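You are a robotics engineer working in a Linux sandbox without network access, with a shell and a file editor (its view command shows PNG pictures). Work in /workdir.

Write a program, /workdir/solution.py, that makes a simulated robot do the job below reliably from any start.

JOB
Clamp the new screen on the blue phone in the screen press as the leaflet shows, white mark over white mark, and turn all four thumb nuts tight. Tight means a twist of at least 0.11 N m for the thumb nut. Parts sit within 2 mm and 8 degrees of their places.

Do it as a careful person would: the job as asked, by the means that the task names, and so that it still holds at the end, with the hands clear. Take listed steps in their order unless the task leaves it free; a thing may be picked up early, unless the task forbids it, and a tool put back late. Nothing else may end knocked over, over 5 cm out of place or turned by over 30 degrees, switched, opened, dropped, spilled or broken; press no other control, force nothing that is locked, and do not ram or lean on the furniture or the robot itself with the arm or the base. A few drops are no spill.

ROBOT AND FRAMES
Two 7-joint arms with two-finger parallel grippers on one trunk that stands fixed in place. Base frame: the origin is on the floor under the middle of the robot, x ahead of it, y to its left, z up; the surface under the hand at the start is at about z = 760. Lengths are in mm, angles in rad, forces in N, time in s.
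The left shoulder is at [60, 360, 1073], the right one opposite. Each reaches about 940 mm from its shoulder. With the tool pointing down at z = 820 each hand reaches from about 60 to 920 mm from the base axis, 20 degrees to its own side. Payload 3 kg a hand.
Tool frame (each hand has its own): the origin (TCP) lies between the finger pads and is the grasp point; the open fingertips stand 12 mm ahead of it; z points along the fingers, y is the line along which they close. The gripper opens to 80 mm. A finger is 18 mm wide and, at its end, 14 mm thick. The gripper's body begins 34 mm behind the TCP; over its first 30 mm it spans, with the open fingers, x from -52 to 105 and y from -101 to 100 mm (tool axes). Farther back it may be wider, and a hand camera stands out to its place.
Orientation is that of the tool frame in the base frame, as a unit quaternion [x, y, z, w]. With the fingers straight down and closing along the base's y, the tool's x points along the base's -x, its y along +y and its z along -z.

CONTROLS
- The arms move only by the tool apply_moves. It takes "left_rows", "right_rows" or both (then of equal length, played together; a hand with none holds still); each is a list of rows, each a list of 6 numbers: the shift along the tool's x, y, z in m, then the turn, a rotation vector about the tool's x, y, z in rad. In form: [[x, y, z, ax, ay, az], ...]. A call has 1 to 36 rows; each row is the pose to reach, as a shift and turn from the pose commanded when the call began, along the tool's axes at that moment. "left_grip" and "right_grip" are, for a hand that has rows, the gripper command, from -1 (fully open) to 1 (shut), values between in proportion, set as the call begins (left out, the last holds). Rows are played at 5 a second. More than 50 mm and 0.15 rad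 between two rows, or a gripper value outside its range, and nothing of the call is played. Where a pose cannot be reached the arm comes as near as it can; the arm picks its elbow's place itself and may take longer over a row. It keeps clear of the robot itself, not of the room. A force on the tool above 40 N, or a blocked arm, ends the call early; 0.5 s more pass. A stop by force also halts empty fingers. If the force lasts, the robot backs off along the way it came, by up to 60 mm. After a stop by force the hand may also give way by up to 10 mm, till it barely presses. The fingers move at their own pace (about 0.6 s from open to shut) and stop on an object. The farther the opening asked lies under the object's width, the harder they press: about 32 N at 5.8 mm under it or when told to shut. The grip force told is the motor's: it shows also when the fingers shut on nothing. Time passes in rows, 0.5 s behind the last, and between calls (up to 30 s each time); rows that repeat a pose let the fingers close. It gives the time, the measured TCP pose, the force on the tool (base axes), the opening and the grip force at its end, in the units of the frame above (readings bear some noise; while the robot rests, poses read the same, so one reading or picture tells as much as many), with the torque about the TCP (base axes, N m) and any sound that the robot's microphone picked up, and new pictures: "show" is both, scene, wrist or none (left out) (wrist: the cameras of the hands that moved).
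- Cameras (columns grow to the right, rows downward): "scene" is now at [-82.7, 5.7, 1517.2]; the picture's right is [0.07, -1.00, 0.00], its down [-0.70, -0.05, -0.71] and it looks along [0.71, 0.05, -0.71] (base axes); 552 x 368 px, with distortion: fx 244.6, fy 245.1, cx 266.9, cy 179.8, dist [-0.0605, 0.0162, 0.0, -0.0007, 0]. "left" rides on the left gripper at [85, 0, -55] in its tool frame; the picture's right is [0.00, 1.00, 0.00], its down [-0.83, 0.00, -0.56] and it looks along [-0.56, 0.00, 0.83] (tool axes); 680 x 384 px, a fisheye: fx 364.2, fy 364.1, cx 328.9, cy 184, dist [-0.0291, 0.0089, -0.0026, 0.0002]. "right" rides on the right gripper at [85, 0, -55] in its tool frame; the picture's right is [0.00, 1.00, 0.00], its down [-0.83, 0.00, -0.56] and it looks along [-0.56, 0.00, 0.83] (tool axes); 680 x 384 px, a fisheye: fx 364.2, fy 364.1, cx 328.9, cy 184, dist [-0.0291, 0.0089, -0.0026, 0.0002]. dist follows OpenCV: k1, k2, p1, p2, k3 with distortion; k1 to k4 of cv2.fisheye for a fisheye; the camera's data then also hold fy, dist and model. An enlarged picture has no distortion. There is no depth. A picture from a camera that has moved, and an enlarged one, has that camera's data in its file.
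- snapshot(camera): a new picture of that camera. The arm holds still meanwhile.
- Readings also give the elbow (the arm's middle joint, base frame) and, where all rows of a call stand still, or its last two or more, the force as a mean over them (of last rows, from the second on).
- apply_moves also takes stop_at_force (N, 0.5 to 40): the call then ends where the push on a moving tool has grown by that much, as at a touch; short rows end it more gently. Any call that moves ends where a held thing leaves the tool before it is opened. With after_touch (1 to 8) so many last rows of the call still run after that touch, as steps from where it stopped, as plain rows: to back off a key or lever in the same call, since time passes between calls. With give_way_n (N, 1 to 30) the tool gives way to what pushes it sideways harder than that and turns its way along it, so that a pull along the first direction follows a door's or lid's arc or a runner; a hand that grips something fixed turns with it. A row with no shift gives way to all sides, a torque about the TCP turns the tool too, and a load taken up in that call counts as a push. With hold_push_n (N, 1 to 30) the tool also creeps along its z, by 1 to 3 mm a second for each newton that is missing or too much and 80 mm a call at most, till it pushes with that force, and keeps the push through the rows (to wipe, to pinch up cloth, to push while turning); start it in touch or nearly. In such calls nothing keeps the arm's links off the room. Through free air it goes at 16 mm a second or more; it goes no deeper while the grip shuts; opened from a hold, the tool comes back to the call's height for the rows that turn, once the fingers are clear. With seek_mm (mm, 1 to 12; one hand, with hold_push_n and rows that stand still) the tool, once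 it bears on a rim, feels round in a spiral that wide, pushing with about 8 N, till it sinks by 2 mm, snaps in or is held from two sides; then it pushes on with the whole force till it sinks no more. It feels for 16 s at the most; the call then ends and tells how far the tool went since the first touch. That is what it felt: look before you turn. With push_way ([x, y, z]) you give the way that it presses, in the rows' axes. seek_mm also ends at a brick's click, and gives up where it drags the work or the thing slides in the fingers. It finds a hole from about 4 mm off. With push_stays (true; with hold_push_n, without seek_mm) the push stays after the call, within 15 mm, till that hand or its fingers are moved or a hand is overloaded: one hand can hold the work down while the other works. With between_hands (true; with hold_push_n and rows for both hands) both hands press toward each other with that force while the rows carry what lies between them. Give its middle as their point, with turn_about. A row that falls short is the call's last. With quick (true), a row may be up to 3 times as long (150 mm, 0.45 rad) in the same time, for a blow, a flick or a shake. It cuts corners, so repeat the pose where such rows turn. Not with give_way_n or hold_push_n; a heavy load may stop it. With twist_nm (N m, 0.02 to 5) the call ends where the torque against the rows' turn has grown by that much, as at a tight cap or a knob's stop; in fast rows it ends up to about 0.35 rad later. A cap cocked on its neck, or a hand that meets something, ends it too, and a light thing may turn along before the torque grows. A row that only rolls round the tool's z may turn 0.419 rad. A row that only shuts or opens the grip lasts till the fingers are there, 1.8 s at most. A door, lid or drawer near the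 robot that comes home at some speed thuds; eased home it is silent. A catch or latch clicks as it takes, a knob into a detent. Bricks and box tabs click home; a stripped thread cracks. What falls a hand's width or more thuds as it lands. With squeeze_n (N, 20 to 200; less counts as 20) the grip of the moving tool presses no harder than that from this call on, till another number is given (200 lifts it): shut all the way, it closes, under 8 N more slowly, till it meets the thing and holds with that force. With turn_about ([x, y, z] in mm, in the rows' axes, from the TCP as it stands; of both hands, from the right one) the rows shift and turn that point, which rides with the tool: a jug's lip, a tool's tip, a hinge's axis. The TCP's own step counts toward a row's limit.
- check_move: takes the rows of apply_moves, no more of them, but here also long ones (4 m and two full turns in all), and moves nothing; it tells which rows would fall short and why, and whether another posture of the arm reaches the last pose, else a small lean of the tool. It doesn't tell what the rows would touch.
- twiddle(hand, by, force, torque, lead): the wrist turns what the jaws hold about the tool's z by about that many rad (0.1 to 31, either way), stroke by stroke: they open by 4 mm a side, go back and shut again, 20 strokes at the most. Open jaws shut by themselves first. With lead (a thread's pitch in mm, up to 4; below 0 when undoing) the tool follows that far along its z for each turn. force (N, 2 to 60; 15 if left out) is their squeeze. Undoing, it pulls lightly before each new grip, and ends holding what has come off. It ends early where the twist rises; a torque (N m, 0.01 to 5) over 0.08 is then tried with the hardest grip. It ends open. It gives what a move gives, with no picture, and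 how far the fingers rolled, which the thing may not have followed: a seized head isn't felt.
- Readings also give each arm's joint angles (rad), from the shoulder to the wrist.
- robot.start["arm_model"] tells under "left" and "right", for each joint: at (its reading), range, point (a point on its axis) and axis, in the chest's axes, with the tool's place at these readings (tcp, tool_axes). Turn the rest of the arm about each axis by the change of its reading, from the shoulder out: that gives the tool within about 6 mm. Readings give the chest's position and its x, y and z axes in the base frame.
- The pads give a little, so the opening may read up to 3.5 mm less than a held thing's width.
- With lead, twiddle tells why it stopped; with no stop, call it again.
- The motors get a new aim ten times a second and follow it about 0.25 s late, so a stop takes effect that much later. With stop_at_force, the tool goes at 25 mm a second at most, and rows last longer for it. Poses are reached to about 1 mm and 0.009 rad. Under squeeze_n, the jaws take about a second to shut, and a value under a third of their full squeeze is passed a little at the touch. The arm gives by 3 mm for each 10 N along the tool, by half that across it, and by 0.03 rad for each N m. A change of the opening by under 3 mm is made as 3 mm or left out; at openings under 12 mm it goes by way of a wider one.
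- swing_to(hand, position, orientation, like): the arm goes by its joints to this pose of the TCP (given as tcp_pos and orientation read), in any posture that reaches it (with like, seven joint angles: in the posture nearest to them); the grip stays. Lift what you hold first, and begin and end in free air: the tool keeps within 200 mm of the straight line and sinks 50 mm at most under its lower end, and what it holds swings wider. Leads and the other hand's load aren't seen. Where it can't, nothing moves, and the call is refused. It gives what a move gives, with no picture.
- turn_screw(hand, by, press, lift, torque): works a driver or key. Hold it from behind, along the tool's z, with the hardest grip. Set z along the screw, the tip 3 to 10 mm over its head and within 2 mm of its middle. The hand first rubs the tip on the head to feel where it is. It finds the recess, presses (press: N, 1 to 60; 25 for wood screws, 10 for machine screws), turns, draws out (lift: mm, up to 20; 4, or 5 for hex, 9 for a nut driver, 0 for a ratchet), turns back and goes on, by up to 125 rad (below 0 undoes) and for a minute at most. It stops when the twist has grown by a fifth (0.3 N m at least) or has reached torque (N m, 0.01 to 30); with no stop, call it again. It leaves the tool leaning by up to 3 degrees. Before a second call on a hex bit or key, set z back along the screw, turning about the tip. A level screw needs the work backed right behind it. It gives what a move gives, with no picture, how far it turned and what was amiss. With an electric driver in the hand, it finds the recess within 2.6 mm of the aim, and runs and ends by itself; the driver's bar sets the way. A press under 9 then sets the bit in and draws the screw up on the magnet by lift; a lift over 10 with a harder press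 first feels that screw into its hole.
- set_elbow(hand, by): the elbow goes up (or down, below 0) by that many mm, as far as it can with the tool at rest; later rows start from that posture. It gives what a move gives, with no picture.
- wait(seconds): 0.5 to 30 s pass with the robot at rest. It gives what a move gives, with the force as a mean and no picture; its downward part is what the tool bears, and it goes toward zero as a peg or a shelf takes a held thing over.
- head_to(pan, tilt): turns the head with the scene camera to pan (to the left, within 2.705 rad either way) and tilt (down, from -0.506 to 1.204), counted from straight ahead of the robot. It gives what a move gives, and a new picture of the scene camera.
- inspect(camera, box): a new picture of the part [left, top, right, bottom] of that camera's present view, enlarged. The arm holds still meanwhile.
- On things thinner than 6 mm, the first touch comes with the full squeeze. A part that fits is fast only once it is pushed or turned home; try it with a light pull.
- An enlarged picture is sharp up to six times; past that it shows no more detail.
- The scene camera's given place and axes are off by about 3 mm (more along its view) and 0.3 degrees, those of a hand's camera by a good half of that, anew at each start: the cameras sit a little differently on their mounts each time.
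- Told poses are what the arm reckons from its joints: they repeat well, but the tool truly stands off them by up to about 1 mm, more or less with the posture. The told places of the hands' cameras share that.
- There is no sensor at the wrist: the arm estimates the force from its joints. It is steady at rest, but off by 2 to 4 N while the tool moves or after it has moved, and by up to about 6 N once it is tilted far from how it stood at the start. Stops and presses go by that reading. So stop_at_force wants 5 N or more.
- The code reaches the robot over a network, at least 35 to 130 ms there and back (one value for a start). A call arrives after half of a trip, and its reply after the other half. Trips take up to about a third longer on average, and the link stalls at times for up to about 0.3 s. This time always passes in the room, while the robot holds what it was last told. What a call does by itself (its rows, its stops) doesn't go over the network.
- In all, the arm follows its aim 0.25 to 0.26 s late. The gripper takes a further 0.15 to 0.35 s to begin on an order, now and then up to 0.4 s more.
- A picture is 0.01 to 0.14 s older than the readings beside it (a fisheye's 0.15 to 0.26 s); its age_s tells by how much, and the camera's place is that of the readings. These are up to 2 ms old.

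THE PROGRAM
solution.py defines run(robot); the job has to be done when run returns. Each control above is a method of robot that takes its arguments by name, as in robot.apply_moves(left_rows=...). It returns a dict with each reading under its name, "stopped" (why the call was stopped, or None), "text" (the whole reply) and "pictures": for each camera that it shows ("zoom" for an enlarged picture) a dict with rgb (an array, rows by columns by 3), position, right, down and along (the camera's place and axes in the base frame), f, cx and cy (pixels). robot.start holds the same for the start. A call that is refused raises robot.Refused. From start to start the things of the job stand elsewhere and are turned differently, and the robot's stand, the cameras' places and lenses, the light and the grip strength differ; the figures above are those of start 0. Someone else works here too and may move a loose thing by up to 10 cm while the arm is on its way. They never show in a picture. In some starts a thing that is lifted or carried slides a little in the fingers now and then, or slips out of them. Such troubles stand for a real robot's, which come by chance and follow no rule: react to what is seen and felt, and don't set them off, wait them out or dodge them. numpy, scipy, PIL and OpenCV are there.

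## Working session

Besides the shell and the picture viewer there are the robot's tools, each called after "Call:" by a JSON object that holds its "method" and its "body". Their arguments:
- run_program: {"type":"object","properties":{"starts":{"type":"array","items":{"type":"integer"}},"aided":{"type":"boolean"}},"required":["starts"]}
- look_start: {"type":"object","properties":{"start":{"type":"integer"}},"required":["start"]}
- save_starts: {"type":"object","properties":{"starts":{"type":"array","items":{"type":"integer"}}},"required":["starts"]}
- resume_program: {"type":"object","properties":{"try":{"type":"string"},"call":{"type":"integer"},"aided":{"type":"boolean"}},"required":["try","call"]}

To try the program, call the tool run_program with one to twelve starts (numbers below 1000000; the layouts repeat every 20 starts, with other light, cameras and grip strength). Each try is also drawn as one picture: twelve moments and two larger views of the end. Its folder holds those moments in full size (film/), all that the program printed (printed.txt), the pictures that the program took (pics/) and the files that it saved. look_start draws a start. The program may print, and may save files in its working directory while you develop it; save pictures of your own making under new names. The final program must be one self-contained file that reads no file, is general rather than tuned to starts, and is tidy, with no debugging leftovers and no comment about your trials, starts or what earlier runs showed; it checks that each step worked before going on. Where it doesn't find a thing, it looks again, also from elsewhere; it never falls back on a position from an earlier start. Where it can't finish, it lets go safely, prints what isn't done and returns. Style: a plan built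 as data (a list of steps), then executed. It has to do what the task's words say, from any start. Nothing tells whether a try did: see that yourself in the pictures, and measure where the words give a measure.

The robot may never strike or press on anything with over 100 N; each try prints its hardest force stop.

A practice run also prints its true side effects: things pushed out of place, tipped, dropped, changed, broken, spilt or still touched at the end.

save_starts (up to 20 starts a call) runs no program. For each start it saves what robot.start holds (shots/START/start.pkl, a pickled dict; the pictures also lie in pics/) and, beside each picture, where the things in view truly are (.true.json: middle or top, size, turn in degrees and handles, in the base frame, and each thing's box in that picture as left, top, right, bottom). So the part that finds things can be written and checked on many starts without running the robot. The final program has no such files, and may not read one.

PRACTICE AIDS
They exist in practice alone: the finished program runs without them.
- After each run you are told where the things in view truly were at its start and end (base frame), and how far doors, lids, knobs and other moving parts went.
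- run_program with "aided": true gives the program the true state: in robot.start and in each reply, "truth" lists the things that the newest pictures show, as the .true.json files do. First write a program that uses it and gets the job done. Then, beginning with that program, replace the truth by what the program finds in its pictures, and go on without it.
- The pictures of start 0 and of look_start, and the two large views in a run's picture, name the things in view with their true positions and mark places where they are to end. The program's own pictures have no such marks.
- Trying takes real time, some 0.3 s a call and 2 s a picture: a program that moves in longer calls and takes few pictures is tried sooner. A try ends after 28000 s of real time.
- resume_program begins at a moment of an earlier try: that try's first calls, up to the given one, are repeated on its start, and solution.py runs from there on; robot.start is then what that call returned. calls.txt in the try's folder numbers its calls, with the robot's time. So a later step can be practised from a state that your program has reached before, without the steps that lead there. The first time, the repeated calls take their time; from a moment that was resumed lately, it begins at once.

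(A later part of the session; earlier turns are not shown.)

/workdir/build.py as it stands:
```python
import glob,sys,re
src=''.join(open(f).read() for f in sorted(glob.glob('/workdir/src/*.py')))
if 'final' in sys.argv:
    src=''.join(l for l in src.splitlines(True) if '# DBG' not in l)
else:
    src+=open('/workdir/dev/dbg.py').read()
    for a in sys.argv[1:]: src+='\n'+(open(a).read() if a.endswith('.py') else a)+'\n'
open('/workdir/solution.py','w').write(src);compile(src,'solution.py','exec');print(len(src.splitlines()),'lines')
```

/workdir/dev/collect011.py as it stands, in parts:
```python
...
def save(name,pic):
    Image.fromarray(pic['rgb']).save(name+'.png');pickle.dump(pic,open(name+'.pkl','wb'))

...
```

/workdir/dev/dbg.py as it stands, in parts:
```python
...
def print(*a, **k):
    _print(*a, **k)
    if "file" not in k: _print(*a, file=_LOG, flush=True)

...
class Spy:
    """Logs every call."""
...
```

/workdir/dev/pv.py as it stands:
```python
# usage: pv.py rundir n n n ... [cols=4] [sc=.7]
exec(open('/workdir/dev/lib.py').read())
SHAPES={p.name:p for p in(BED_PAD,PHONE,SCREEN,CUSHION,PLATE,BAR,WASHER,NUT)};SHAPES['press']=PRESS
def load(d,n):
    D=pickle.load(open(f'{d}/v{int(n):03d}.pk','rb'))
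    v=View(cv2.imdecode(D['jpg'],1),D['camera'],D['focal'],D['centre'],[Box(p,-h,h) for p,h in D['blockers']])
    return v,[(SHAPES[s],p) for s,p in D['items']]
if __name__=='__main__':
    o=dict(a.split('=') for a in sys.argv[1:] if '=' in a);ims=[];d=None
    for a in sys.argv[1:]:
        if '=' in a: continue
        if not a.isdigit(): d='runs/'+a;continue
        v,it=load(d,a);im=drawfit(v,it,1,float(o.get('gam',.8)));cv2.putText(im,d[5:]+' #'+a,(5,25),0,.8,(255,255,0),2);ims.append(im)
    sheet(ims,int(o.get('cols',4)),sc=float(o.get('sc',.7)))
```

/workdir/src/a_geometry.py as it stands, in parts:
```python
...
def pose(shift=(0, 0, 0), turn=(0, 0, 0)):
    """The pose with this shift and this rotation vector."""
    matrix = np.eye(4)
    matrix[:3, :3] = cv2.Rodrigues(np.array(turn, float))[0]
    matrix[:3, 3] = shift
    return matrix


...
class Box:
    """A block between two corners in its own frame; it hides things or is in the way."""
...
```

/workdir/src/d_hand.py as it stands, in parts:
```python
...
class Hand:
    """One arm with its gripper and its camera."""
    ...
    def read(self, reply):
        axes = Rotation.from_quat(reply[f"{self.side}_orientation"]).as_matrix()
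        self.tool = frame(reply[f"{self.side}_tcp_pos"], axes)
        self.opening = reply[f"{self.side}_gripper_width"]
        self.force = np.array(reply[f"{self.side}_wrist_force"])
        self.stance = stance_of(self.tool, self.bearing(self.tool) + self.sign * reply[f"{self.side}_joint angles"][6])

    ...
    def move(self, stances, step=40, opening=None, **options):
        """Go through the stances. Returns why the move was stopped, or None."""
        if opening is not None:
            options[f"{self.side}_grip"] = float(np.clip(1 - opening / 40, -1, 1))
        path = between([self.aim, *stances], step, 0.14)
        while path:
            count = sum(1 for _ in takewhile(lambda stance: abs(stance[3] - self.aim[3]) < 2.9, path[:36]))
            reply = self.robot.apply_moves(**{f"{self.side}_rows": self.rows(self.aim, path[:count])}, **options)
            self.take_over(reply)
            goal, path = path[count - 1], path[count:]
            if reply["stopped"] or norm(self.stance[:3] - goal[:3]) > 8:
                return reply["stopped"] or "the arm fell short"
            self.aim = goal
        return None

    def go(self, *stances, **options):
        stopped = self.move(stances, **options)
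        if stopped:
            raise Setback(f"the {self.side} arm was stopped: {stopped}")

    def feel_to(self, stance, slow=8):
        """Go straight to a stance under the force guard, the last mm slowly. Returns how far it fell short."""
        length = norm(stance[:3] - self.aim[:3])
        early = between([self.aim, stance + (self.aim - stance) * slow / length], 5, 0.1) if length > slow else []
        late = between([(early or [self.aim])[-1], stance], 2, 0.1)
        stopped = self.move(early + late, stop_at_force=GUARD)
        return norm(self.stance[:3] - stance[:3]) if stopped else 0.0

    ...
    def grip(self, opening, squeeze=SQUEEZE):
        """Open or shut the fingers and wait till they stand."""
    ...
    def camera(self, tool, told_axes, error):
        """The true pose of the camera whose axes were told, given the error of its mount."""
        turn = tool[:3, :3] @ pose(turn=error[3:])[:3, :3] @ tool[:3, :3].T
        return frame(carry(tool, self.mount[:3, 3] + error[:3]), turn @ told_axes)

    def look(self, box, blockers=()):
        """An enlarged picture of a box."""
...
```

View /workdir/pics/a.png

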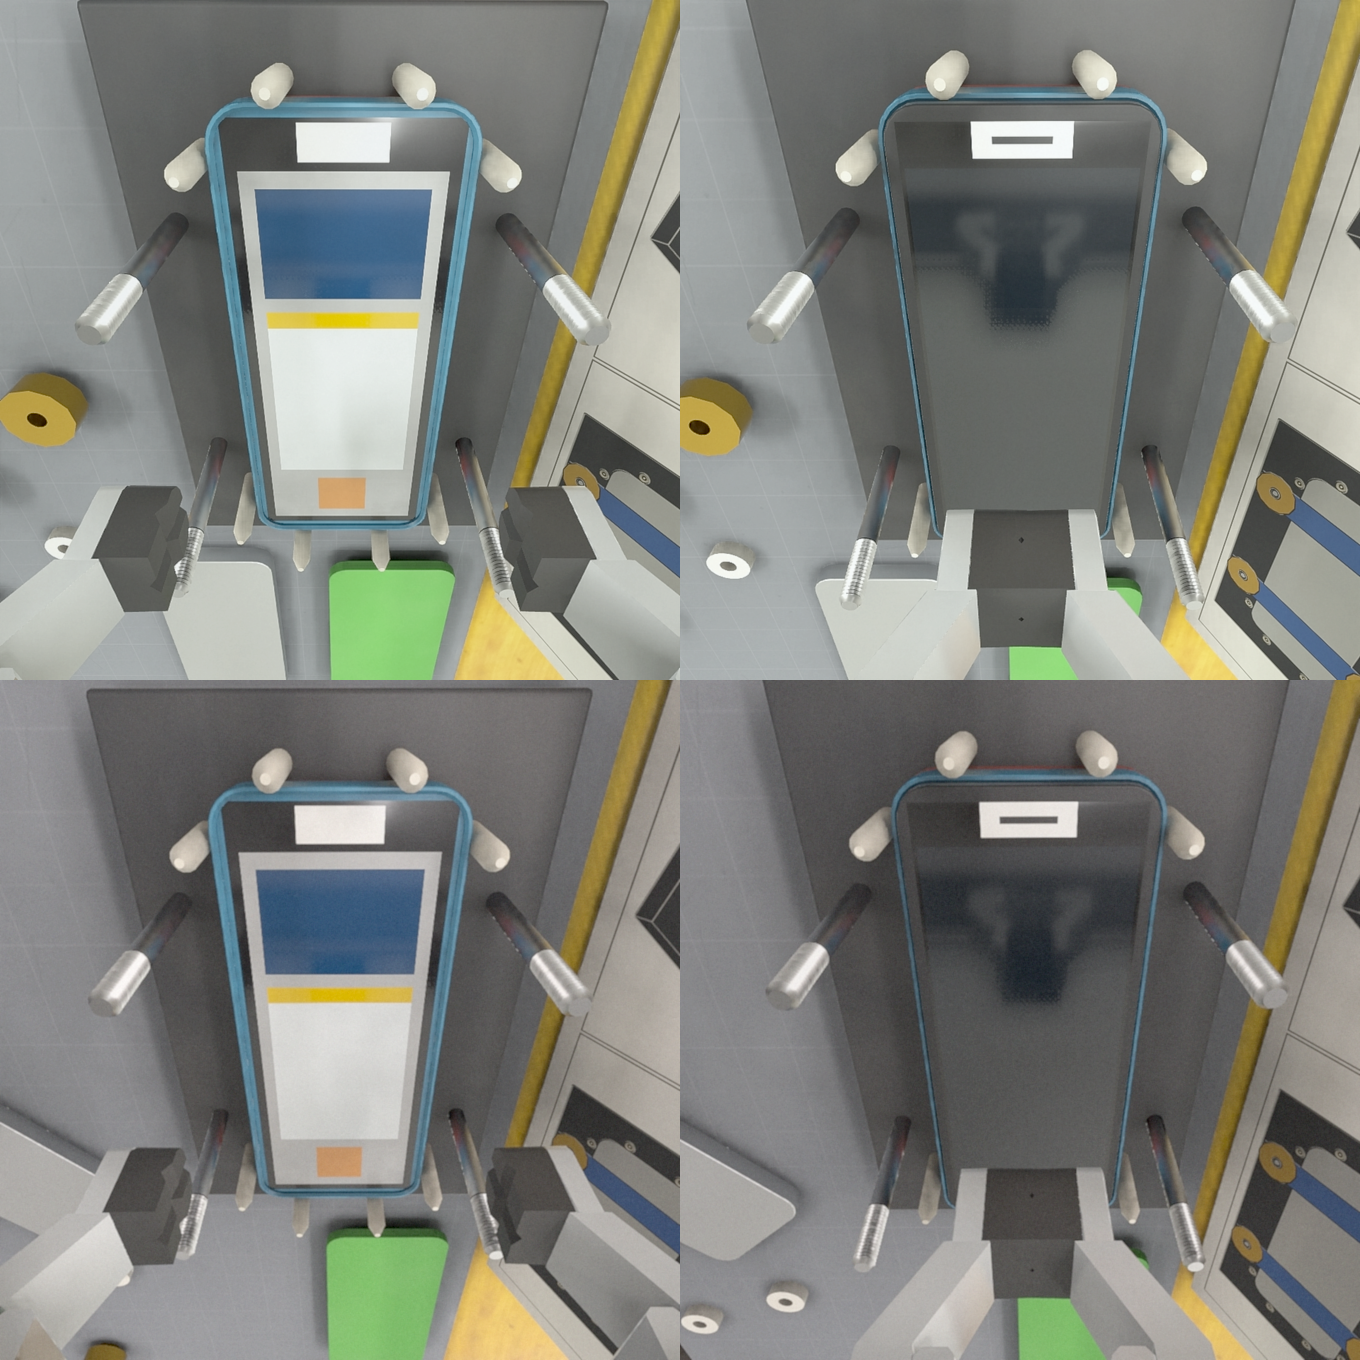

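```bash
cd /workdir && grep -il "screen" runs/0{03,04,05,06,07,08,09,10,12,13}*/printed.txt; grep -h -i "new screen" runs/0{03,04,05,06,07,08,09,10,12,13}*/printed.txt | cut -c1-330 | head -20; grep -n "TRUE" runs/017_start27/log.txt | cut -c1-330; ls pics | head -50 | tr '\n' ' '
```

```text
runs/003_start2/printed.txt
runs/006_start2/printed.txt
runs/008_start2/printed.txt
[{'name': 'bed pad', 'centre': [591.0, 185.0, 775.0], 'size': [140.0, 59.0, 5.0], 'yaw': -90.0, 'tilt': 0, 'foot_top_z': [773.0, 778.0]}, {'name': 'screenless phone', 'centre': [505.0, 185.0, 771.0], 'size': [140.0, 59.0, 9.0], 'yaw': -90.0, 'tilt': 0, 'foot_top_z': [766.0, 775.0]}, {'name': 'new screen', 'centre': [419.0, 185.0
[('bed pad', [591.0, 185.0, 775.0], -90.0, 0, [773.0, 778.0]), ('screenless phone', [505.0, 185.0, 771.0], -90.0, 0, [766.0, 775.0]), ('new screen', [419.0, 185.0, 775.0], -90.0, 0, [773.0, 776.0]), ('cushion pad', [591.0, -205.0, 775.0], -90.0, 0, [773.0, 778.0]), ('press plate', [505.0, -205.0, 770.0], -90.0, 0, [766.0, 774.0]
[('bed pad', [591.0, 185.0, 775.0], -90.0, 0, [773.0, 778.0]), ('screenless phone', [567.0, -9.0, 787.0], -90.0, 0, [782.0, 791.0]), ('new screen', [419.0, 185.0, 775.0], -90.0, 0, [773.0, 776.0]), ('cushion pad', [591.0, -205.0, 775.0], -90.0, 0, [773.0, 778.0]), ('press plate', [505.0, -205.0, 770.0], -90.0, 0, [766.0, 774.0])
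[('bed pad', [591.0, 185.0, 775.0], -90.0, 0, [773.0, 778.0]), ('screenless phone', [567.0, -9.0, 787.0], -90.0, 0, [782.0, 791.0]), ('new screen', [567.0, -10.0, 792.0], -90.0, 1, [789.0, 795.0]), ('cushion pad', [591.0, -205.0, 775.0], -90.0, 0, [773.0, 778.0]), ('press plate', [505.0, -205.0, 770.0], -90.0, 0, [766.0, 774.0])
[('bed pad', [591.0, 185.0, 775.0], -90.0, 0, [773.0, 778.0]), ('screenless phone', [567.0, -9.0, 787.0], -90.0, 0, [782.0, 791.0]), ('new screen', [567.0, -10.0, 792.0], -90.0, 1, [789.0, 795.0]), ('cushion pad', [567.0, -10.0, 796.0], -90.0, 1, [793.0, 800.0]), ('press plate', [505.0, -205.0, 770.0], -90.0, 0, [766.0, 774.0]),
[('bed pad', [591.0, 185.0, 775.0], -90.0, 0, [773.0, 778.0]), ('screenless phone', [567.0, -9.0, 787.0], -90.0, 0, [782.0, 791.0]), ('new screen', [567.0, -10.0, 792.0], -90.0, 1, [789.0, 795.0]), ('cushion pad', [567.0, -10.0, 796.0], -90.0, 1, [793.0, 800.0]), ('press plate', [567.0, -10.0, 803.0], -90.0, 1, [798.0, 808.0]), 
[('bed pad', [568.0, -10.0, 818.0], -90.0, 2, [815.0, 822.0]), ('screenless phone', [505.0, 185.0, 771.0], -90.0, 0, [766.0, 775.0]), ('new screen', [419.0, 185.0, 775.0], -90.0, 0, [773.0, 776.0]), ('cushion pad', [591.0, -205.0, 775.0], -90.0, 0, [773.0, 778.0]), ('press plate', [505.0, -205.0, 770.0], -90.0, 0, [766.0, 774.0]
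[('bed pad', [568.0, -10.0, 784.0], -90.0, 0, [782.0, 787.0]), ('screenless phone', [505.0, 185.0, 771.0], -90.0, 0, [766.0, 775.0]), ('new screen', [419.0, 185.0, 775.0], -90.0, 0, [773.0, 776.0]), ('cushion pad', [591.0, -205.0, 775.0], -90.0, 0, [773.0, 778.0]), ('press plate', [505.0, -205.0, 770.0], -90.0, 0, [766.0, 774.0]
[('bed pad', [568.0, -10.0, 784.0], -90.0, 0, [782.0, 787.0]), ('screenless phone', [566.0, -10.0, 820.0], -90.0, 0, [815.0, 825.0]), ('new screen', [419.0, 185.0, 775.0], -90.0, 0, [773.0, 776.0]), ('cushion pad', [591.0, -205.0, 775.0], -90.0, 0, [773.0, 778.0]), ('press plate', [505.0, -205.0, 770.0], -90.0, 0, [766.0, 774.0]
[('bed pad', [568.0, -10.0, 784.0], -90.0, 0, [782.0, 787.0]), ('screenless phone', [567.0, -10.0, 792.0], -90.0, 0, [787.0, 796.0]), ('new screen', [419.0, 185.0, 775.0], -90.0, 0, [773.0, 776.0]), ('cushion pad', [591.0, -205.0, 775.0], -90.0, 0, [773.0, 778.0]), ('press plate', [505.0, -205.0, 770.0], -90.0, 0, [766.0, 774.0]
[('bed pad', [568.0, -10.0, 784.0], -90.0, 0, [782.0, 787.0]), ('screenless phone', [567.0, -10.0, 792.0], -90.0, 0, [787.0, 796.0]), ('new screen', [566.0, -10.0, 816.0], -90.0, 1, [814.0, 818.0]), ('cushion pad', [591.0, -205.0, 775.0], -90.0, 0, [773.0, 778.0]), ('press plate', [505.0, -205.0, 770.0], -90.0, 0, [766.0, 774.0]
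[('bed pad', [568.0, -10.0, 784.0], -90.0, 0, [782.0, 787.0]), ('screenless phone', [567.0, -10.0, 792.0], -90.0, 0, [787.0, 796.0]), ('new screen', [567.0, -9.0, 797.0], -90.0, 1, [794.0, 800.0]), ('cushion pad', [591.0, -205.0, 775.0], -90.0, 0, [773.0, 778.0]), ('press plate', [505.0, -205.0, 770.0], -90.0, 0, [766.0, 774.0])
[('bed pad', [568.0, -10.0, 784.0], -90.0, 0, [782.0, 787.0]), ('screenless phone', [567.0, -10.0, 792.0], -90.0, 0, [787.0, 796.0]), ('new screen', [567.0, -10.0, 797.0], -90.0, 1, [794.0, 800.0]), ('cushion pad', [566.0, -10.0, 817.0], -90.0, 0, [815.0, 820.0]), ('press plate', [505.0, -205.0, 770.0], -90.0, 0, [766.0, 774.0])
[('bed pad', [568.0, -10.0, 784.0], -90.0, 0, [782.0, 787.0]), ('screenless phone', [567.0, -10.0, 792.0], -90.0, 0, [787.0, 796.0]), ('new screen', [567.0, -9.0, 797.0], -90.0, 1, [794.0, 800.0]), ('cushion pad', [567.0, -10.0, 801.0], -90.0, 1, [798.0, 805.0]), ('press plate', [505.0, -205.0, 770.0], -90.0, 0, [766.0, 774.0]),
[('bed pad', [568.0, -10.0, 784.0], -90.0, 0, [782.0, 787.0]), ('screenless phone', [567.0, -10.0, 792.0], -90.0, 0, [787.0, 796.0]), ('new screen', [567.0, -9.0, 797.0], -90.0, 1, [794.0, 800.0]), ('cushion pad', [567.0, -10.0, 801.0], -90.0, 1, [798.0, 805.0]), ('press plate', [567.0, -9.0, 819.0], -90.0, 0, [815.0, 824.0]), (
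[('bed pad', [568.0, -10.0, 784.0], -90.0, 0, [782.0, 787.0]), ('screenless phone', [567.0, -10.0, 792.0], -90.0, 0, [787.0, 796.0]), ('new screen', [567.0, -9.0, 797.0], -90.0, 1, [794.0, 800.0]), ('cushion pad', [567.0, -10.0, 801.0], -90.0, 1, [798.0, 805.0]), ('press plate', [567.0, -9.0, 808.0], -90.0, 1, [803.0, 813.0]), (
19:       TRUE pad [567.0, 140.0, 784.0] -90.0 0 [782.0, 787.0] 
31:       TRUE phone [567.0, 141.0, 792.0] -90.0 0 [787.0, 796.0] 
41:  rub from [ 0.71 -0.28  1.5 ] [-1.8 -2.   4.7] TRUE phone [567.0, 141.0, 792.0] -90.0 0 [787.0, 796.0]; screen [568.0, 142.0, 797.0] -90.0 1 [794.0, 800.0]; press [567.0, 140.0, 801.0] -90.0 0 [766.0, 836.0] 
45:       TRUE phone [568.0, 140.0, 792.0] -90.0 0 [787.0, 796.0]; screen [568.0, 140.0, 797.0] -90.0 1 [794.0, 800.0]; press [567.0, 140.0, 801.0] -90.0 0 [766.0, 836.0] 
a.png b.png c.png scenes.png 
```

```bash
cd /workdir && for r in 003 006 008 009 010; do echo == $r; tail -n 3 runs/${r}_start2/printed.txt | cut -c1-1100; done
```

```text
== 003
chest position: [-0.2, 0.2, 1073.2]
chest axes: [[1.0, 0.0, 0.0001], [0.0, 1.0, -0.0002], [-0.0001, 0.0002, 1.0]]
head pan, tilt: [0.038, 0.92]
== 006
right grip 67 -> 66.9 0.1 [566.7 -10.1 815.6] F [-0.2  0.  -1.9]  
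right go [567.  20. 890.] err [-0.7  0.2  0.3] ang -1.0 [-2.83 -2.83] F [ 0.1  1.7 -1.8] w 66.9 0.0  
[('bed pad', [591.0, 185.0, 775.0], -90.0, 0, [773.0, 778.0]), ('screenless phone', [567.0, -9.0, 787.0], -90.0, 0, [782.0, 791.0]), ('new screen', [567.0, -10.0, 792.0], -90.0, 1, [789.0, 795.0]), ('cushion pad', [567.0, -10.0, 796.0], -90.0, 1, [793.0, 800.0]), ('press plate', [567.0, -10.0, 803.0], -90.0, 1, [798.0, 808.0]), ('clamp bar', [525.0, 292.0, 771.0], -90.0, 0, [766.0, 776.0]), ('clamp bar', [584.0, -331.0, 771.0], 57.0, 0, [766.0, 776.0]), ('thick washer', [363.0, -53.0, 766.0], 112.0, 24, [759.0, 774.0]), ('thick washer', [366.0, 15.0, 767.0], -109.0, 31, [758.0, 776.0]), ('thick washer', [440.0, 302.0, 769.0], 166.0, 0, [766.0, 772.0]), ('thick washer', [441.0, -128.0, 769.0], 171.0, 0, [766.0, 772.0]), ('thumb nut', [410.0, -86.0, 773.0], 1.0, 0, [766.0, 780.0]), ('thumb nut', [462.0, -41.0, 773.0], 113.0, 0, [766.0, 780.0]), ('thumb nut', [378.0, -173.0, 773.0], 147.0, 0, [766.0, 780.0]), ('thumb nut', [500.0, -305.0, 773.0], 2.0, 0, [766.0, 780.0]), ('screen press', [567.0, -10.0, 801.0], -90.0, 0, [766.0, 836.0])]
== 008
[('thick washer', [363.0, -53.0, 766.0], 111.0, 23, [759.0, 773.0]), ('thick washer', [366.0, 15.0, 767.0], -109.0, 32, [758.0, 776.0]), ('thick washer', [610.0, 30.0, 825.0], 165.0, 1, [822.0, 828.0]), ('thick washer', [525.0, -50.0, 824.0], 166.0, 1, [821.0, 827.0]), ('thumb nut', [524.0, -50.0, 846.0], 0.0, 0, [839.0, 853.0]), ('thumb nut', [462.0, -41.0, 773.0], 113.0, 0, [766.0, 780.0]), ('thumb nut', [378.0, -173.0, 773.0], 147.0, 0, [766.0, 780.0]), ('thumb nut', [500.0, -305.0, 773.0], 2.0, 0, [766.0, 780.0])]
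right go [524.  -50.  834.3] err [ 0.   0.4 10.8] ang 0.0 [0. 0.] F [-0.3  1.   0.5] w 25.5 18.8 stopped in row 4 (right hand): the force on the tool changed by as much as was asked; the commanded pose now lies on the row's line, as far along as the tool got
[('thumb nut', [524.0, -50.0, 839.0], 0.0, 0, [832.0, 846.0]), ('thumb nut', [462.0, -41.0, 773.0], 113.0, 0, [766.0, 780.0]), ('thumb nut', [378.0, -173.0, 773.0], 147.0, 0, [766.0, 780.0]), ('thumb nut', [500.0, -305.0, 773.0], 2.0, 0, [766.0, 780.0])]
== 009
[('thumb nut', [523.0, -50.0, 832.0], 80.0, 0, [825.0, 839.0]), ('thumb nut', [462.0, -41.0, 773.0], 113.0, 0, [766.0, 780.0]), ('thumb nut', [378.0, -173.0, 773.0], 147.0, 0, [766.0, 780.0]), ('thumb nut', [500.0, -305.0, 773.0], 2.0, 0, [766.0, 780.0])]
fingers rolled: 0.314 | strokes: 2 | stopped: the twist at the wrist rose to the torque asked for [524.2 -50.2 838. ] -0.8754284943957076 37.8 [-2.  -0.2  0.5] 520.5 [0.13, -0.14, -0.09]
[('thumb nut', [523.0, -50.0, 832.0], 61.0, 0, [825.0, 839.0]), ('thumb nut', [462.0, -41.0, 773.0], 113.0, 0, [766.0, 780.0]), ('thumb nut', [378.0, -173.0, 773.0], 147.0, 0, [766.0, 780.0]), ('thumb nut', [500.0, -305.0, 773.0], 2.0, 0, [766.0, 780.0])]
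== 010
roll 0.15 2 [522.1 -51.2 844.5] -2.259 w 23.8 F [ 0.3 -7.1  0.4] M [0.23, 0.08, 0.0] 275.1 3.5 
roll 0.15 2 [521.4 -50.7 844.4] -2.28 w 23.8 F [-3.4 -5.9  0.8] M [0.12, 0.1, -0.01] 276.0 2.3 right hand out of reach, approached as far as the arm can: row 1 (row 1: joint 7 at its end (1 is at the shoulder); short by 0.0 mm and 0.052 rad)
[('thumb nut', [523.0, -50.0, 837.0], -108.0, 0, [830.0, 844.0]), ('thumb nut', [462.0, -41.0, 773.0], 113.0, 0, [766.0, 780.0]), ('thumb nut', [378.0, -173.0, 773.0], 147.0, 0, [766.0, 780.0]), ('thumb nut', [500.0, -305.0, 773.0], 2.0, 0, [766.0, 780.0])]
```

```bash
cd /workdir && python3 - <<'EOF'
exec(open('/workdir/dev/pv.py').read().split("if __name__")[0])
ims=[]
for d,n,b in (('017_start22',11,(190,70,500,200)),('017_start22',17,(190,70,500,200)),('017_start22',11,(230,430,460,560)),('017_start22',14,(0,0,680,300)),('017_start22',18,None),('017_start22',12,None)):
    v,it=load('runs/'+d,n);im=(255*(v.rgb/255.)**.6).astype(np.uint8)
    if b: im=im[b[1]:b[3],b[0]:b[2]]
    ims.append(cv2.resize(im,None,fx=700/im.shape[1],fy=700/im.shape[1],interpolation=cv2.INTER_CUBIC))
a=np.vstack([np.hstack([cv2.resize(i,(700,320)) for i in ims[k:k+2]]) for k in (0,2)]+[np.hstack([cv2.resize(i,(700,700)) for i in ims[4:]])])
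Image.fromarray(a).save('pics/a.png')
EOF
```

```text
(no output)
```

View /workdir/pics/a.png

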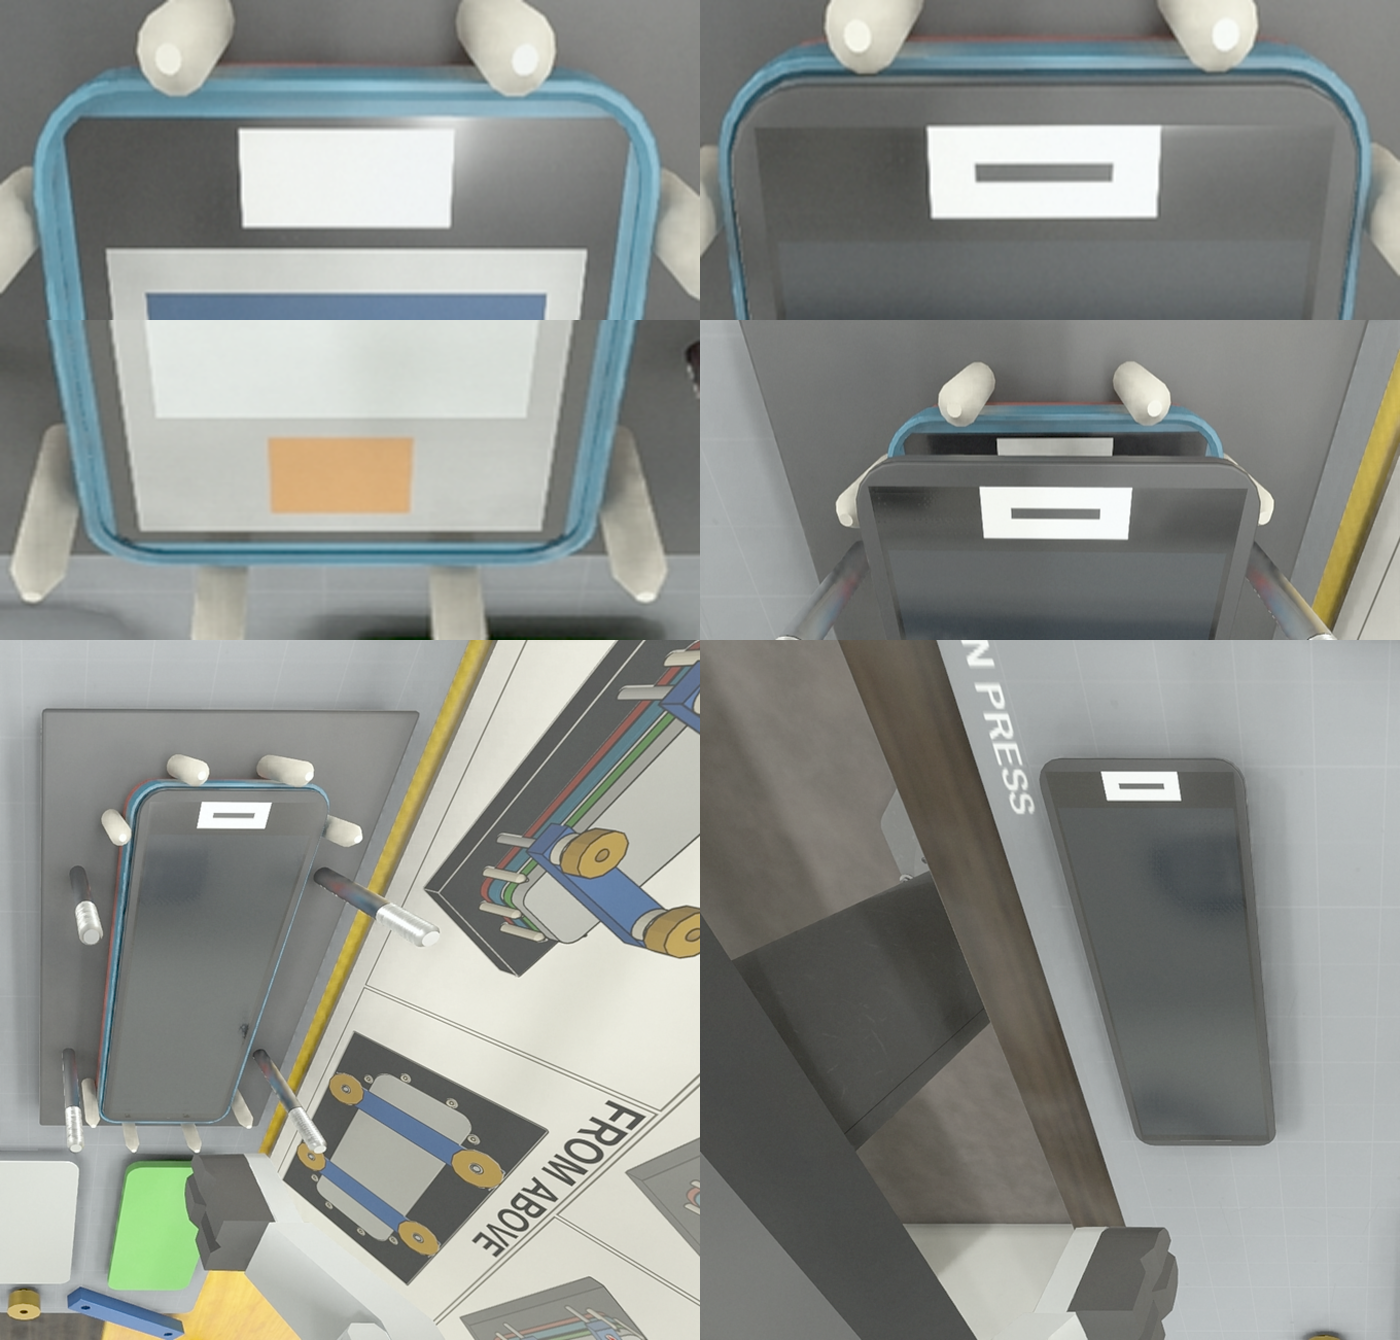

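```bash
cd /workdir && cat > dev/x2.py <<'EOF'
def run(robot):
    robot=Spy(robot)
    o=robot.wait(seconds=.5);s=robot.snapshot(camera='left');robot.start=dict(o,pictures=s['pictures'])
    h=Hand(robot,'left')
    def T(tag):
        t=robot.snapshot(camera='left')['truth']
        print(tag,[(x['name'][-6:],x['centre'],x['yaw'],x['tilt'],x['foot_top_z']) for x in t if x['name'][-6:] in('screen',' phone')])
    def at(x,y,z): return np.array([567+x,-10+y,z+12,-1.571,0,0])
    def press(x,y,zs,slide=None):
        h.go(at(x,y,806));r=[]
        for z in zs:
            h.move([at(x,y,z)]*3,step=4);o=robot.wait(seconds=.5);h.read(o)
            r.append((z,round(h.stance[2]-12,2),round(float(h.force[2]),1),o.get('sound')))
        print((x,y),r)
        if slide:
            for d in slide:
                h.move([at(x+d[0],y+d[1],z)]*3,step=1);o=robot.wait(seconds=.5);h.read(o);print('   slide',d,h.stance[:3]-at(x,y,0)[:3],h.force)
        h.go(at(x,y,830));T('  ->')
    T('start')
    press(0,-50,(797,795))
    press(0,50,(798,796,794,792,790))
    press(0,0,(797,795.5),[(0,-3),(0,-6),(3,-6),(-3,-6)])
    press(0,50,(798,796))
EOF
python3 build.py dev/x2.py
```

```text
1432 lines
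```

Call:
{"method": "resume_program", "body": {"try": "017_start22", "call": 113, "aided": true}}

```text
start 22: the program crashed; ended at 176 s after 22 calls; force stops 0; side effects: none; picture: runs/018_start22/film.png
truly, at the start (base frame, mm): bed pad middle [591.0, 185.0, 775.0], turned -90.0 degrees; screenless phone middle [505.0, 185.0, 771.0], turned -90.0 degrees; new screen middle [419.0, 185.0, 775.0], turned -90.0 degrees; cushion pad middle [591.0, -205.0, 775.0], turned -90.0 degrees; press plate middle [505.0, -205.0, 770.0], turned -90.0 degrees; clamp bar middle [525.0, 292.0, 771.0], turned -90.0 degrees; clamp bar middle [584.0, -331.0, 771.0], turned 57.0 degrees; thick washer middle [363.0, -53.0, 766.0], turned 112.0 degrees; thick washer middle [366.0, 15.0, 767.0], turned -110.0 degrees; thick washer middle [440.0, 302.0, 769.0], turned 166.0 degrees; thick washer middle [441.0, -128.0, 769.0], turned 171.0 degrees; thumb nut middle [410.0, -86.0, 773.0], turned 1.0 degrees; thumb nut middle [462.0, -41.0, 773.0], turned 113.0 degrees; thumb nut middle [378.0, -173.0, 773.0], turned 147.0 degrees; thumb nut middle [500.0, -305.0, 773.0], turned 2.0 degrees; suction cup middle [750.0, 290.0, 781.0], turned 90.0 degrees
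truly, at the end (base frame, mm): bed pad middle [568.0, -11.0, 784.0], turned -90.0 degrees; screenless phone middle [568.0, -11.0, 792.0], turned -90.0 degrees; new screen middle [568.0, -10.0, 797.0], turned -90.0 degrees; cushion pad middle [591.0, -205.0, 775.0], turned -90.0 degrees; press plate middle [505.0, -205.0, 770.0], turned -90.0 degrees; clamp bar middle [525.0, 292.0, 771.0], turned -90.0 degrees; clamp bar middle [584.0, -331.0, 771.0], turned 57.0 degrees; thick washer middle [362.0, -53.0, 766.0], turned 111.0 degrees; thick washer middle [366.0, 15.0, 767.0], turned -109.0 degrees; thick washer middle [440.0, 302.0, 769.0], turned 165.0 degrees; thick washer middle [441.0, -128.0, 769.0], turned 171.0 degrees; thumb nut middle [410.0, -86.0, 773.0], turned 0.0 degrees; thumb nut middle [462.0, -41.0, 773.0], turned 113.0 degrees; thumb nut middle [378.0, -173.0, 773.0], turned 147.0 degrees; thumb nut middle [500.0, -305.0, 773.0], turned 2.0 degrees; screen press middle [567.0, -10.0, 801.0], turned -90.0 degrees
truly, parts that move: picture frame strut turns from -88 (shut) to 0 (open) degrees: 0 at the start, 0 to 0 on the way, 0 at the end
start [(' phone', [567.0, -10.0, 792.0], -90.0, 0, [787.0, 796.0]), ('screen', [567.0, -9.0, 797.0], -90.0, 1, [794.0, 800.0])]
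(0, -50) [(797, np.float64(798.6), 6.5, None), (795, np.float64(798.3), 10.7, None)]
  -> [(' phone', [568.0, -10.0, 792.0], -90.0, 0, [787.0, 796.0]), ('screen', [567.0, -9.0, 797.0], -90.0, 1, [794.0, 800.0])]
(0, 50) [(798, np.float64(799.8), 4.5, None), (796, np.float64(799.4), 8.8, None), (794, np.float64(799.3), 11.6, None), (792, np.float64(798.9), 18.0, None), (790, np.float64(798.4), 21.0, None)]
Traceback (most recent call last):
  File "solution.py", line 1429, in run
    press(0,50,(798,796,794,792,790))
    ~~~~~^^^^^^^^^^^^^^^^^^^^^^^^^^^^
  File "solution.py", line 1426, in press
    h.go(at(x,y,830));T('  ->')
    ~~~~^^^^^^^^^^^^^
  File "solution.py", line 696, in go
    raise Setback(f"the {self.side} arm was stopped: {stopped}")
<run_path>.Setback: the left arm was stopped: the arm fell short
```

```bash
cd /workdir && cut -c1-330 runs/018_start22/replies.txt | tail -n 12
```

```text
11 apply_moves {'left_rows': (3, array([100.  ,  -0.02,  24.  ,   0.  ,   0.  ,  -0.  ]))} 163.7 [567.   40.1 817.9] [-1.6  1.6  2.1] 0.0 [ 0.05  0.62  0.51  2.01 -0.49  0.64 -0.69] 
12 apply_moves {'left_rows': (4, array([ 0.,  0.,  8.,  0.,  0., -0.]))} 165.1 [567.2  39.4 811.8] [-1.   1.5  4.5] 0.0 [ 0.07  0.63  0.5   2.   -0.5   0.63 -0.68] 
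13 wait {'seconds': 0.5} 166.1 
14 apply_moves {'left_rows': (3, array([ 0.,  0.,  2.,  0.,  0., -0.]))} 167.3 [567.3  39.2 811.5] [-2.4  1.4  9.5] 0.0 [ 0.07  0.63  0.5   2.   -0.5   0.63 -0.68] 
15 wait {'seconds': 0.5} 168.3 
16 apply_moves {'left_rows': (3, array([ 0.,  0.,  2.,  0.,  0., -0.]))} 169.4 [567.3  39.1 811.3] [-3.5  2.  11.7] 0.0 [ 0.07  0.63  0.5   2.   -0.5   0.63 -0.68] 
17 wait {'seconds': 0.5} 170.5 
18 apply_moves {'left_rows': (3, array([ 0.,  0.,  2.,  0.,  0., -0.]))} 171.6 [567.5  38.7 810.8] [-3.3  3.4 18.1] 0.0 [ 0.07  0.63  0.5   2.   -0.5   0.63 -0.68] 
19 wait {'seconds': 0.5} 172.7 
20 apply_moves {'left_rows': (3, array([ 0.,  0.,  2.,  0.,  0., -0.]))} 173.8 [567.8  38.4 810.4] [-4.  5. 21.] 0.0 [ 0.07  0.64  0.49  2.   -0.5   0.63 -0.68] 
21 wait {'seconds': 0.5} 174.8 
22 apply_moves {'left_rows': (1, array([  1.59,  -0.63, -31.6 ,   0.01,  -0.  ,  -0.01]))} 175.6 [566.   41.5 832.7] [ 0.2  0.  -0.9] 0.0 [ 0.04  0.58  0.53  2.02 -0.46  0.67 -0.7 ] 
```

```bash
cd /workdir && python3 - <<'EOF'
def sub(f,a,b,n=1):
    s=open(f).read(); assert s.count(a)>=1,(f,a); open(f,'w').write(s.replace(a,b,n))
sub('src/d_hand.py','''            if reply["stopped"] or norm(self.stance[:3] - goal[:3]) > 8:
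                return reply["stopped"] or "the arm fell short"
            self.aim = goal
''','''            if reply["stopped"] or "out of reach" in reply["text"]:
                return reply["stopped"] or "the pose is out of reach"
            self.aim = goal
''')
s=open('dev/x2.py').read()
s=s[:s.index("    T('start')")]+'''    press(0,0,(797.5,),[(0,-2),(0,-4),(0,-6)])
    press(0,50,(798,));press(0,-50,(797,))
    press(0,0,(797.5,),[(0,2),(0,4),(0,6)])
    press(0,50,(798,));press(0,-50,(797,))
    press(0,0,(797.5,),[(3,0),(3,-4),(-3,-4),(-3,-8),(0,-8)])
    press(0,50,(798,));press(0,-50,(797,))
'''
s=s.replace("round(h.stance[2]-12,2)","round(float(h.stance[2]-12),2)").replace(",o.get('sound')","").replace("at(x,y,830));T('  ->')","at(x,y,830));slide and T('  ->')")
open('dev/x2.py','w').write(s)
EOF
python3 build.py dev/x2.py
```

```text
1433 lines
```

Call:
{"method": "resume_program", "body": {"try": "017_start22", "call": 113, "aided": true}}

```text
start 22: the program ran to its end; ended at 223 s after 63 calls; force stops 0; side effects: none; picture: runs/019_start22/film.png
truly, at the start (base frame, mm): bed pad middle [591.0, 185.0, 775.0], turned -90.0 degrees; screenless phone middle [505.0, 185.0, 771.0], turned -90.0 degrees; new screen middle [419.0, 185.0, 775.0], turned -90.0 degrees; cushion pad middle [591.0, -205.0, 775.0], turned -90.0 degrees; press plate middle [505.0, -205.0, 770.0], turned -90.0 degrees; clamp bar middle [525.0, 292.0, 771.0], turned -90.0 degrees; clamp bar middle [584.0, -331.0, 771.0], turned 57.0 degrees; thick washer middle [363.0, -53.0, 766.0], turned 112.0 degrees; thick washer middle [366.0, 15.0, 767.0], turned -110.0 degrees; thick washer middle [440.0, 302.0, 769.0], turned 166.0 degrees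; thick washer middle [441.0, -128.0, 769.0], turned 171.0 degrees; thumb nut middle [410.0, -86.0, 773.0], turned 1.0 degrees; thumb nut middle [462.0, -41.0, 773.0], turned 113.0 degrees; thumb nut middle [378.0, -173.0, 773.0], turned 147.0 degrees; thumb nut middle [500.0, -305.0, 773.0], turned 2.0 degrees; suction cup middle [750.0, 290.0, 781.0], turned 90.0 degrees
truly, at the end (base frame, mm): bed pad middle [568.0, -10.0, 784.0], turned -90.0 degrees; screenless phone middle [567.0, -11.0, 792.0], turned -90.0 degrees; new screen middle [567.0, -10.0, 797.0], turned -90.0 degrees; cushion pad middle [591.0, -205.0, 775.0], turned -90.0 degrees; press plate middle [505.0, -205.0, 770.0], turned -90.0 degrees; clamp bar middle [525.0, 292.0, 771.0], turned -90.0 degrees; clamp bar middle [584.0, -331.0, 771.0], turned 57.0 degrees; thick washer middle [363.0, -53.0, 766.0], turned 111.0 degrees; thick washer middle [366.0, 15.0, 767.0], turned -109.0 degrees; thick washer middle [440.0, 302.0, 769.0], turned 165.0 degrees; thick washer middle [441.0, -128.0, 769.0], turned 171.0 degrees; thumb nut middle [410.0, -86.0, 773.0], turned 0.0 degrees; thumb nut middle [462.0, -41.0, 773.0], turned 113.0 degrees; thumb nut middle [378.0, -173.0, 773.0], turned 147.0 degrees; thumb nut middle [500.0, -305.0, 773.0], turned 2.0 degrees; screen press middle [567.0, -10.0, 801.0], turned -90.0 degrees
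(0, 0) [(797.5, 799.2, 5.7)]
   slide (0, -2) [  1.   -1.8 798.9] [0.  3.7 7.1]
   slide (0, -4) [  0.8  -3.4 798.9] [-0.6  3.   6.4]
   slide (0, -6) [  0.7  -5.8 799.1] [2.7 3.7 4.2]
  -> [(' phone', [568.0, -11.0, 792.0], -90.0, 0, [787.0, 796.0]), ('screen', [568.0, -10.0, 797.0], -90.0, 1, [794.0, 800.0])]
(0, 50) [(798, 799.5, 4.7)]
(0, -50) [(797, 798.5, 3.9)]
(0, 0) [(797.5, 799.1, 6.4)]
   slide (0, 2) [  0.6   0.6 799.1] [-0.1 -0.4  6.2]
   slide (0, 4) [  0.7   2.4 799.2] [-0.7 -1.   5.3]
   slide (0, 6) [  0.7   3.7 799.2] [ 0.7 -3.   3.7]
  -> [(' phone', [568.0, -10.0, 792.0], -90.0, 0, [787.0, 796.0]), ('screen', [568.0, -8.0, 797.0], -90.0, 1, [794.0, 800.0])]
(0, 50) [(798, 799.6, 5.0)]
(0, -50) [(797, 798.4, 5.7)]
(0, 0) [(797.5, 799.3, 5.3)]
   slide (3, 0) [  2.2  -0.8 799. ] [-2.7 -0.6  6.9]
   slide (3, -4) [  3.3  -3.4 799.3] [-3.3  3.   5.1]
   slide (-3, -4) [ -1.5  -3.9 799.1] [4.1 0.6 4.8]
   slide (-3, -8) [ -1.6  -6.8 798.9] [1.3 3.8 7. ]
   slide (0, -8) [  0.7  -8.  799. ] [-0.8  1.3  5.8]
  -> [(' phone', [567.0, -11.0, 792.0], -90.0, 0, [787.0, 796.0]), ('screen', [567.0, -10.0, 797.0], -90.0, 1, [794.0, 800.0])]
(0, 50) [(798, 799.7, 5.3)]
(0, -50) [(797, 798.6, 4.9)]
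```

```bash
cd /workdir && python3 - <<'EOF'
s=open('dev/x2.py').read()
s=s[:s.index("    press(0,0,(797.5,),[(0,-2)")]+'''    g=np.array([567.3,-12.0,809.3,*h.stance[3:]]);print(h.feel_to(g),h.stance);h.grip(63);h.go(at(0,0,840));T('placed');h.grip(0)
    press(0,50,(798,));press(0,-50,(797.5,))
    press(0,0,(797.5,),[(0,2),(0,4),(0,6)])
    press(0,50,(798,));press(0,-50,(797.5,))
    press(0,0,(797.5,),[(3,0),(3,4),(-3,4),(-3,-2),(0,-2)])
    press(0,50,(798,));press(0,-50,(797.5,));press(18,0,(797.5,));press(-18,0,(797.5,))
'''
open('dev/x2.py','w').write(s)
EOF
python3 build.py dev/x2.py
```

```text
1433 lines
```

Call:
{"method": "resume_program", "body": {"try": "017_start22", "call": 101, "aided": true}}

```text
start 22: the program ran to its end; ended at 209 s after 67 calls; force stops 0; side effects: none; picture: runs/020_start22/film.png
truly, at the start (base frame, mm): bed pad middle [591.0, 185.0, 775.0], turned -90.0 degrees; screenless phone middle [505.0, 185.0, 771.0], turned -90.0 degrees; new screen middle [419.0, 185.0, 775.0], turned -90.0 degrees; cushion pad middle [591.0, -205.0, 775.0], turned -90.0 degrees; press plate middle [505.0, -205.0, 770.0], turned -90.0 degrees; clamp bar middle [525.0, 292.0, 771.0], turned -90.0 degrees; clamp bar middle [584.0, -331.0, 771.0], turned 57.0 degrees; thick washer middle [363.0, -53.0, 766.0], turned 112.0 degrees; thick washer middle [366.0, 15.0, 767.0], turned -110.0 degrees; thick washer middle [440.0, 302.0, 769.0], turned 166.0 degrees; thick washer middle [441.0, -128.0, 769.0], turned 171.0 degrees; thumb nut middle [410.0, -86.0, 773.0], turned 1.0 degrees; thumb nut middle [462.0, -41.0, 773.0], turned 113.0 degrees; thumb nut middle [378.0, -173.0, 773.0], turned 147.0 degrees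; thumb nut middle [500.0, -305.0, 773.0], turned 2.0 degrees; suction cup middle [750.0, 290.0, 781.0], turned 90.0 degrees
truly, at the end (base frame, mm): bed pad middle [568.0, -10.0, 784.0], turned -90.0 degrees; screenless phone middle [568.0, -10.0, 792.0], turned -90.0 degrees; new screen middle [568.0, -12.0, 797.0], turned -90.0 degrees; cushion pad middle [591.0, -205.0, 775.0], turned -90.0 degrees; press plate middle [505.0, -205.0, 770.0], turned -90.0 degrees; clamp bar middle [525.0, 292.0, 771.0], turned -90.0 degrees; clamp bar middle [584.0, -331.0, 771.0], turned 57.0 degrees; thick washer middle [362.0, -53.0, 766.0], turned 111.0 degrees; thick washer middle [366.0, 15.0, 767.0], turned -109.0 degrees; thick washer middle [440.0, 302.0, 769.0], turned 166.0 degrees; thick washer middle [441.0, -128.0, 769.0], turned 171.0 degrees; thumb nut middle [410.0, -86.0, 773.0], turned 1.0 degrees; thumb nut middle [462.0, -41.0, 773.0], turned 113.0 degrees; thumb nut middle [378.0, -173.0, 773.0], turned 147.0 degrees; thumb nut middle [500.0, -305.0, 773.0], turned 2.0 degrees; screen press middle [567.0, -10.0, 801.0], turned -90.0 degrees
truly, parts that move: picture frame strut turns from -88 (shut) to 0 (open) degrees: 0 at the start, 0 to 0 on the way, 0 at the end
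0.0 [567.6  -12.3  809.2   -1.58   0.     0.03]
placed [(' phone', [568.0, -10.0, 792.0], -90.0, 0, [787.0, 796.0]), ('screen', [568.0, -11.0, 797.0], -90.0, 1, [794.0, 800.0])]
(0, 50) [(798, 798.4, 5.0)]
(0, -50) [(797.5, 799.7, 5.6)]
(0, 0) [(797.5, 799.0, 4.9)]
   slide (0, 2) [  0.7   0.7 799.3] [-0.8 -0.9  5.4]
   slide (0, 4) [  0.6   2.6 799.1] [ 0.5 -1.6  5.8]
   slide (0, 6) [  0.7   4.3 799.2] [-0.4 -2.   4.8]
  -> [(' phone', [568.0, -9.0, 792.0], -90.0, 0, [787.0, 796.0]), ('screen', [568.0, -10.0, 797.0], -90.0, 1, [794.0, 800.0])]
(0, 50) [(798, 798.6, 3.5)]
(0, -50) [(797.5, 799.7, 8.0)]
(0, 0) [(797.5, 799.0, 5.6)]
   slide (3, 0) [  2.9  -0.5 799.1] [-1.6  0.5  5.7]
   slide (3, 4) [  3.1   2.6 799. ] [ 0.1 -1.3  4.9]
   slide (-3, 4) [ -1.1   4.2 799.2] [3.  0.7 4.3]
   slide (-3, -2) [ -1.4  -1.  798.9] [-0.1  3.2  5.3]
   slide (0, -2) [  0.3  -1.4 798.8] [-0.8  4.3  7.4]
  -> [(' phone', [567.0, -10.0, 792.0], -90.0, 0, [787.0, 796.0]), ('screen', [568.0, -12.0, 797.0], -90.0, 1, [794.0, 800.0])]
(0, 50) [(798, 798.6, 4.3)]
(0, -50) [(797.5, 799.7, 9.1)]
(18, 0) [(797.5, 799.0, 3.9)]
(-18, 0) [(797.5, 799.2, 6.7)]
```

View /workdir/runs/020_start22/film.png

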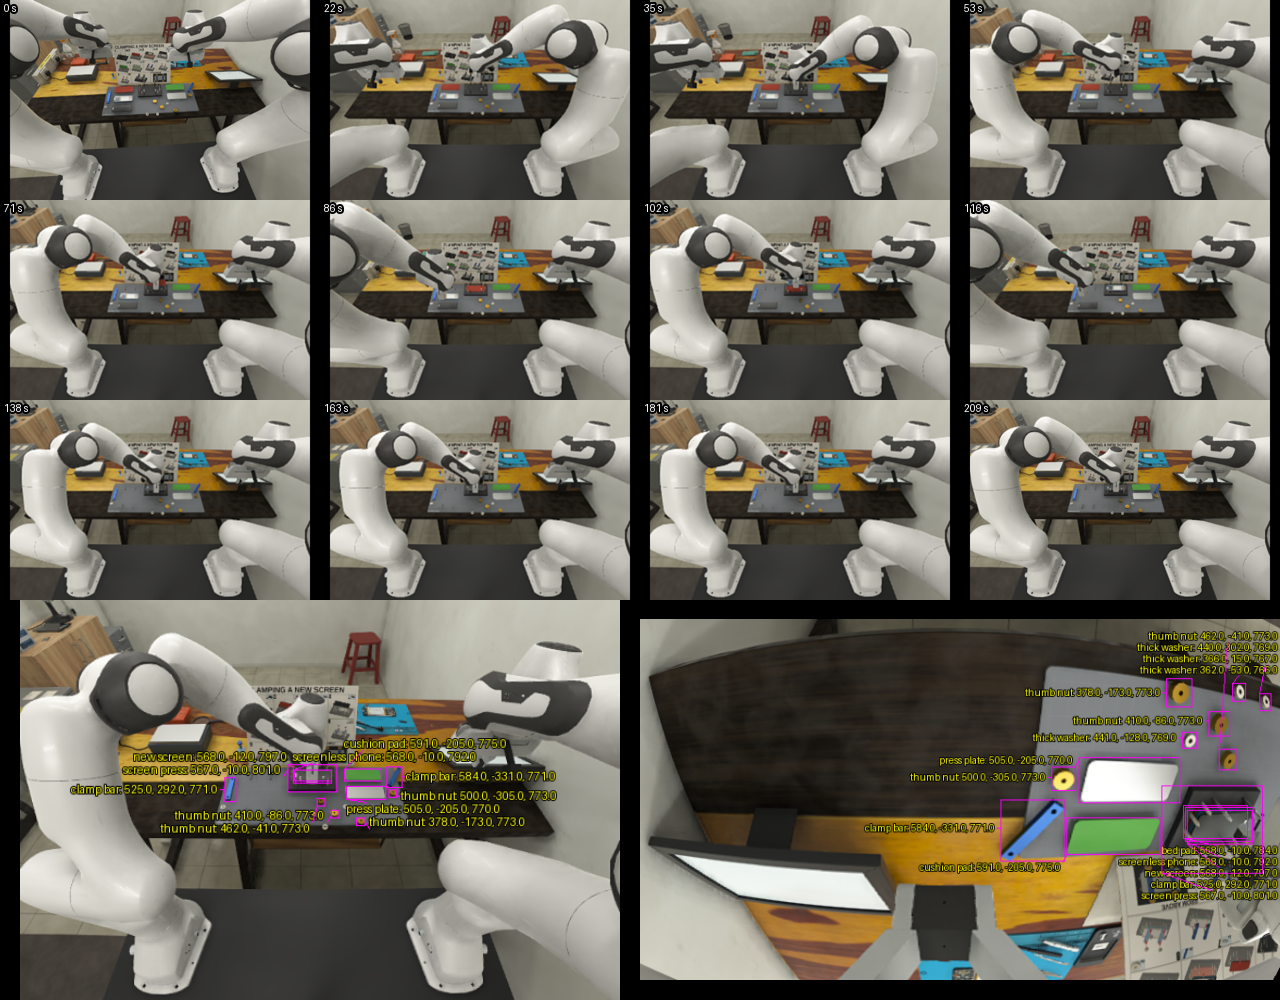

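```bash
cd /workdir && grep -n snapshot runs/020_start22/calls.txt | head; python3 - <<'EOF'
s=open('dev/x2.py').read()
s=s[:s.index("    g=np.array([567.3")]+'''    h.camera_error=np.array([0.33,-0.36,1.6,0,-.003,.001]);T('now');n=0
    for yaw,sg in((-1.571,1),(1.571,-1)):
        for x,y in ((24,64),(-24,64),(0,66)):
            a=np.array([568+x,-9+sg*(y-62),850,yaw,sg*-0.25,0]);a[1]+=0
            h.go(np.array([*h.aim[:2],870,*h.aim[3:]]),np.array([*a[:2],870,*a[3:]]),a)
            v=h.look(Box(pose((568+x,-9+sg*y,796)),(-11,-11,0),(11,11,1)));print(v.camera[:3,3]);Image.fromarray(v.rgb).save(f'c{n}.png');n+=1
'''
open('dev/x3.py','w').write(s)
EOF
python3 build.py dev/x3.py
```

```text
103:103 135.4 s snapshot
108:108 141.0 s snapshot
129:129 163.7 s snapshot
152:152 191.0 s snapshot
1433 lines
```

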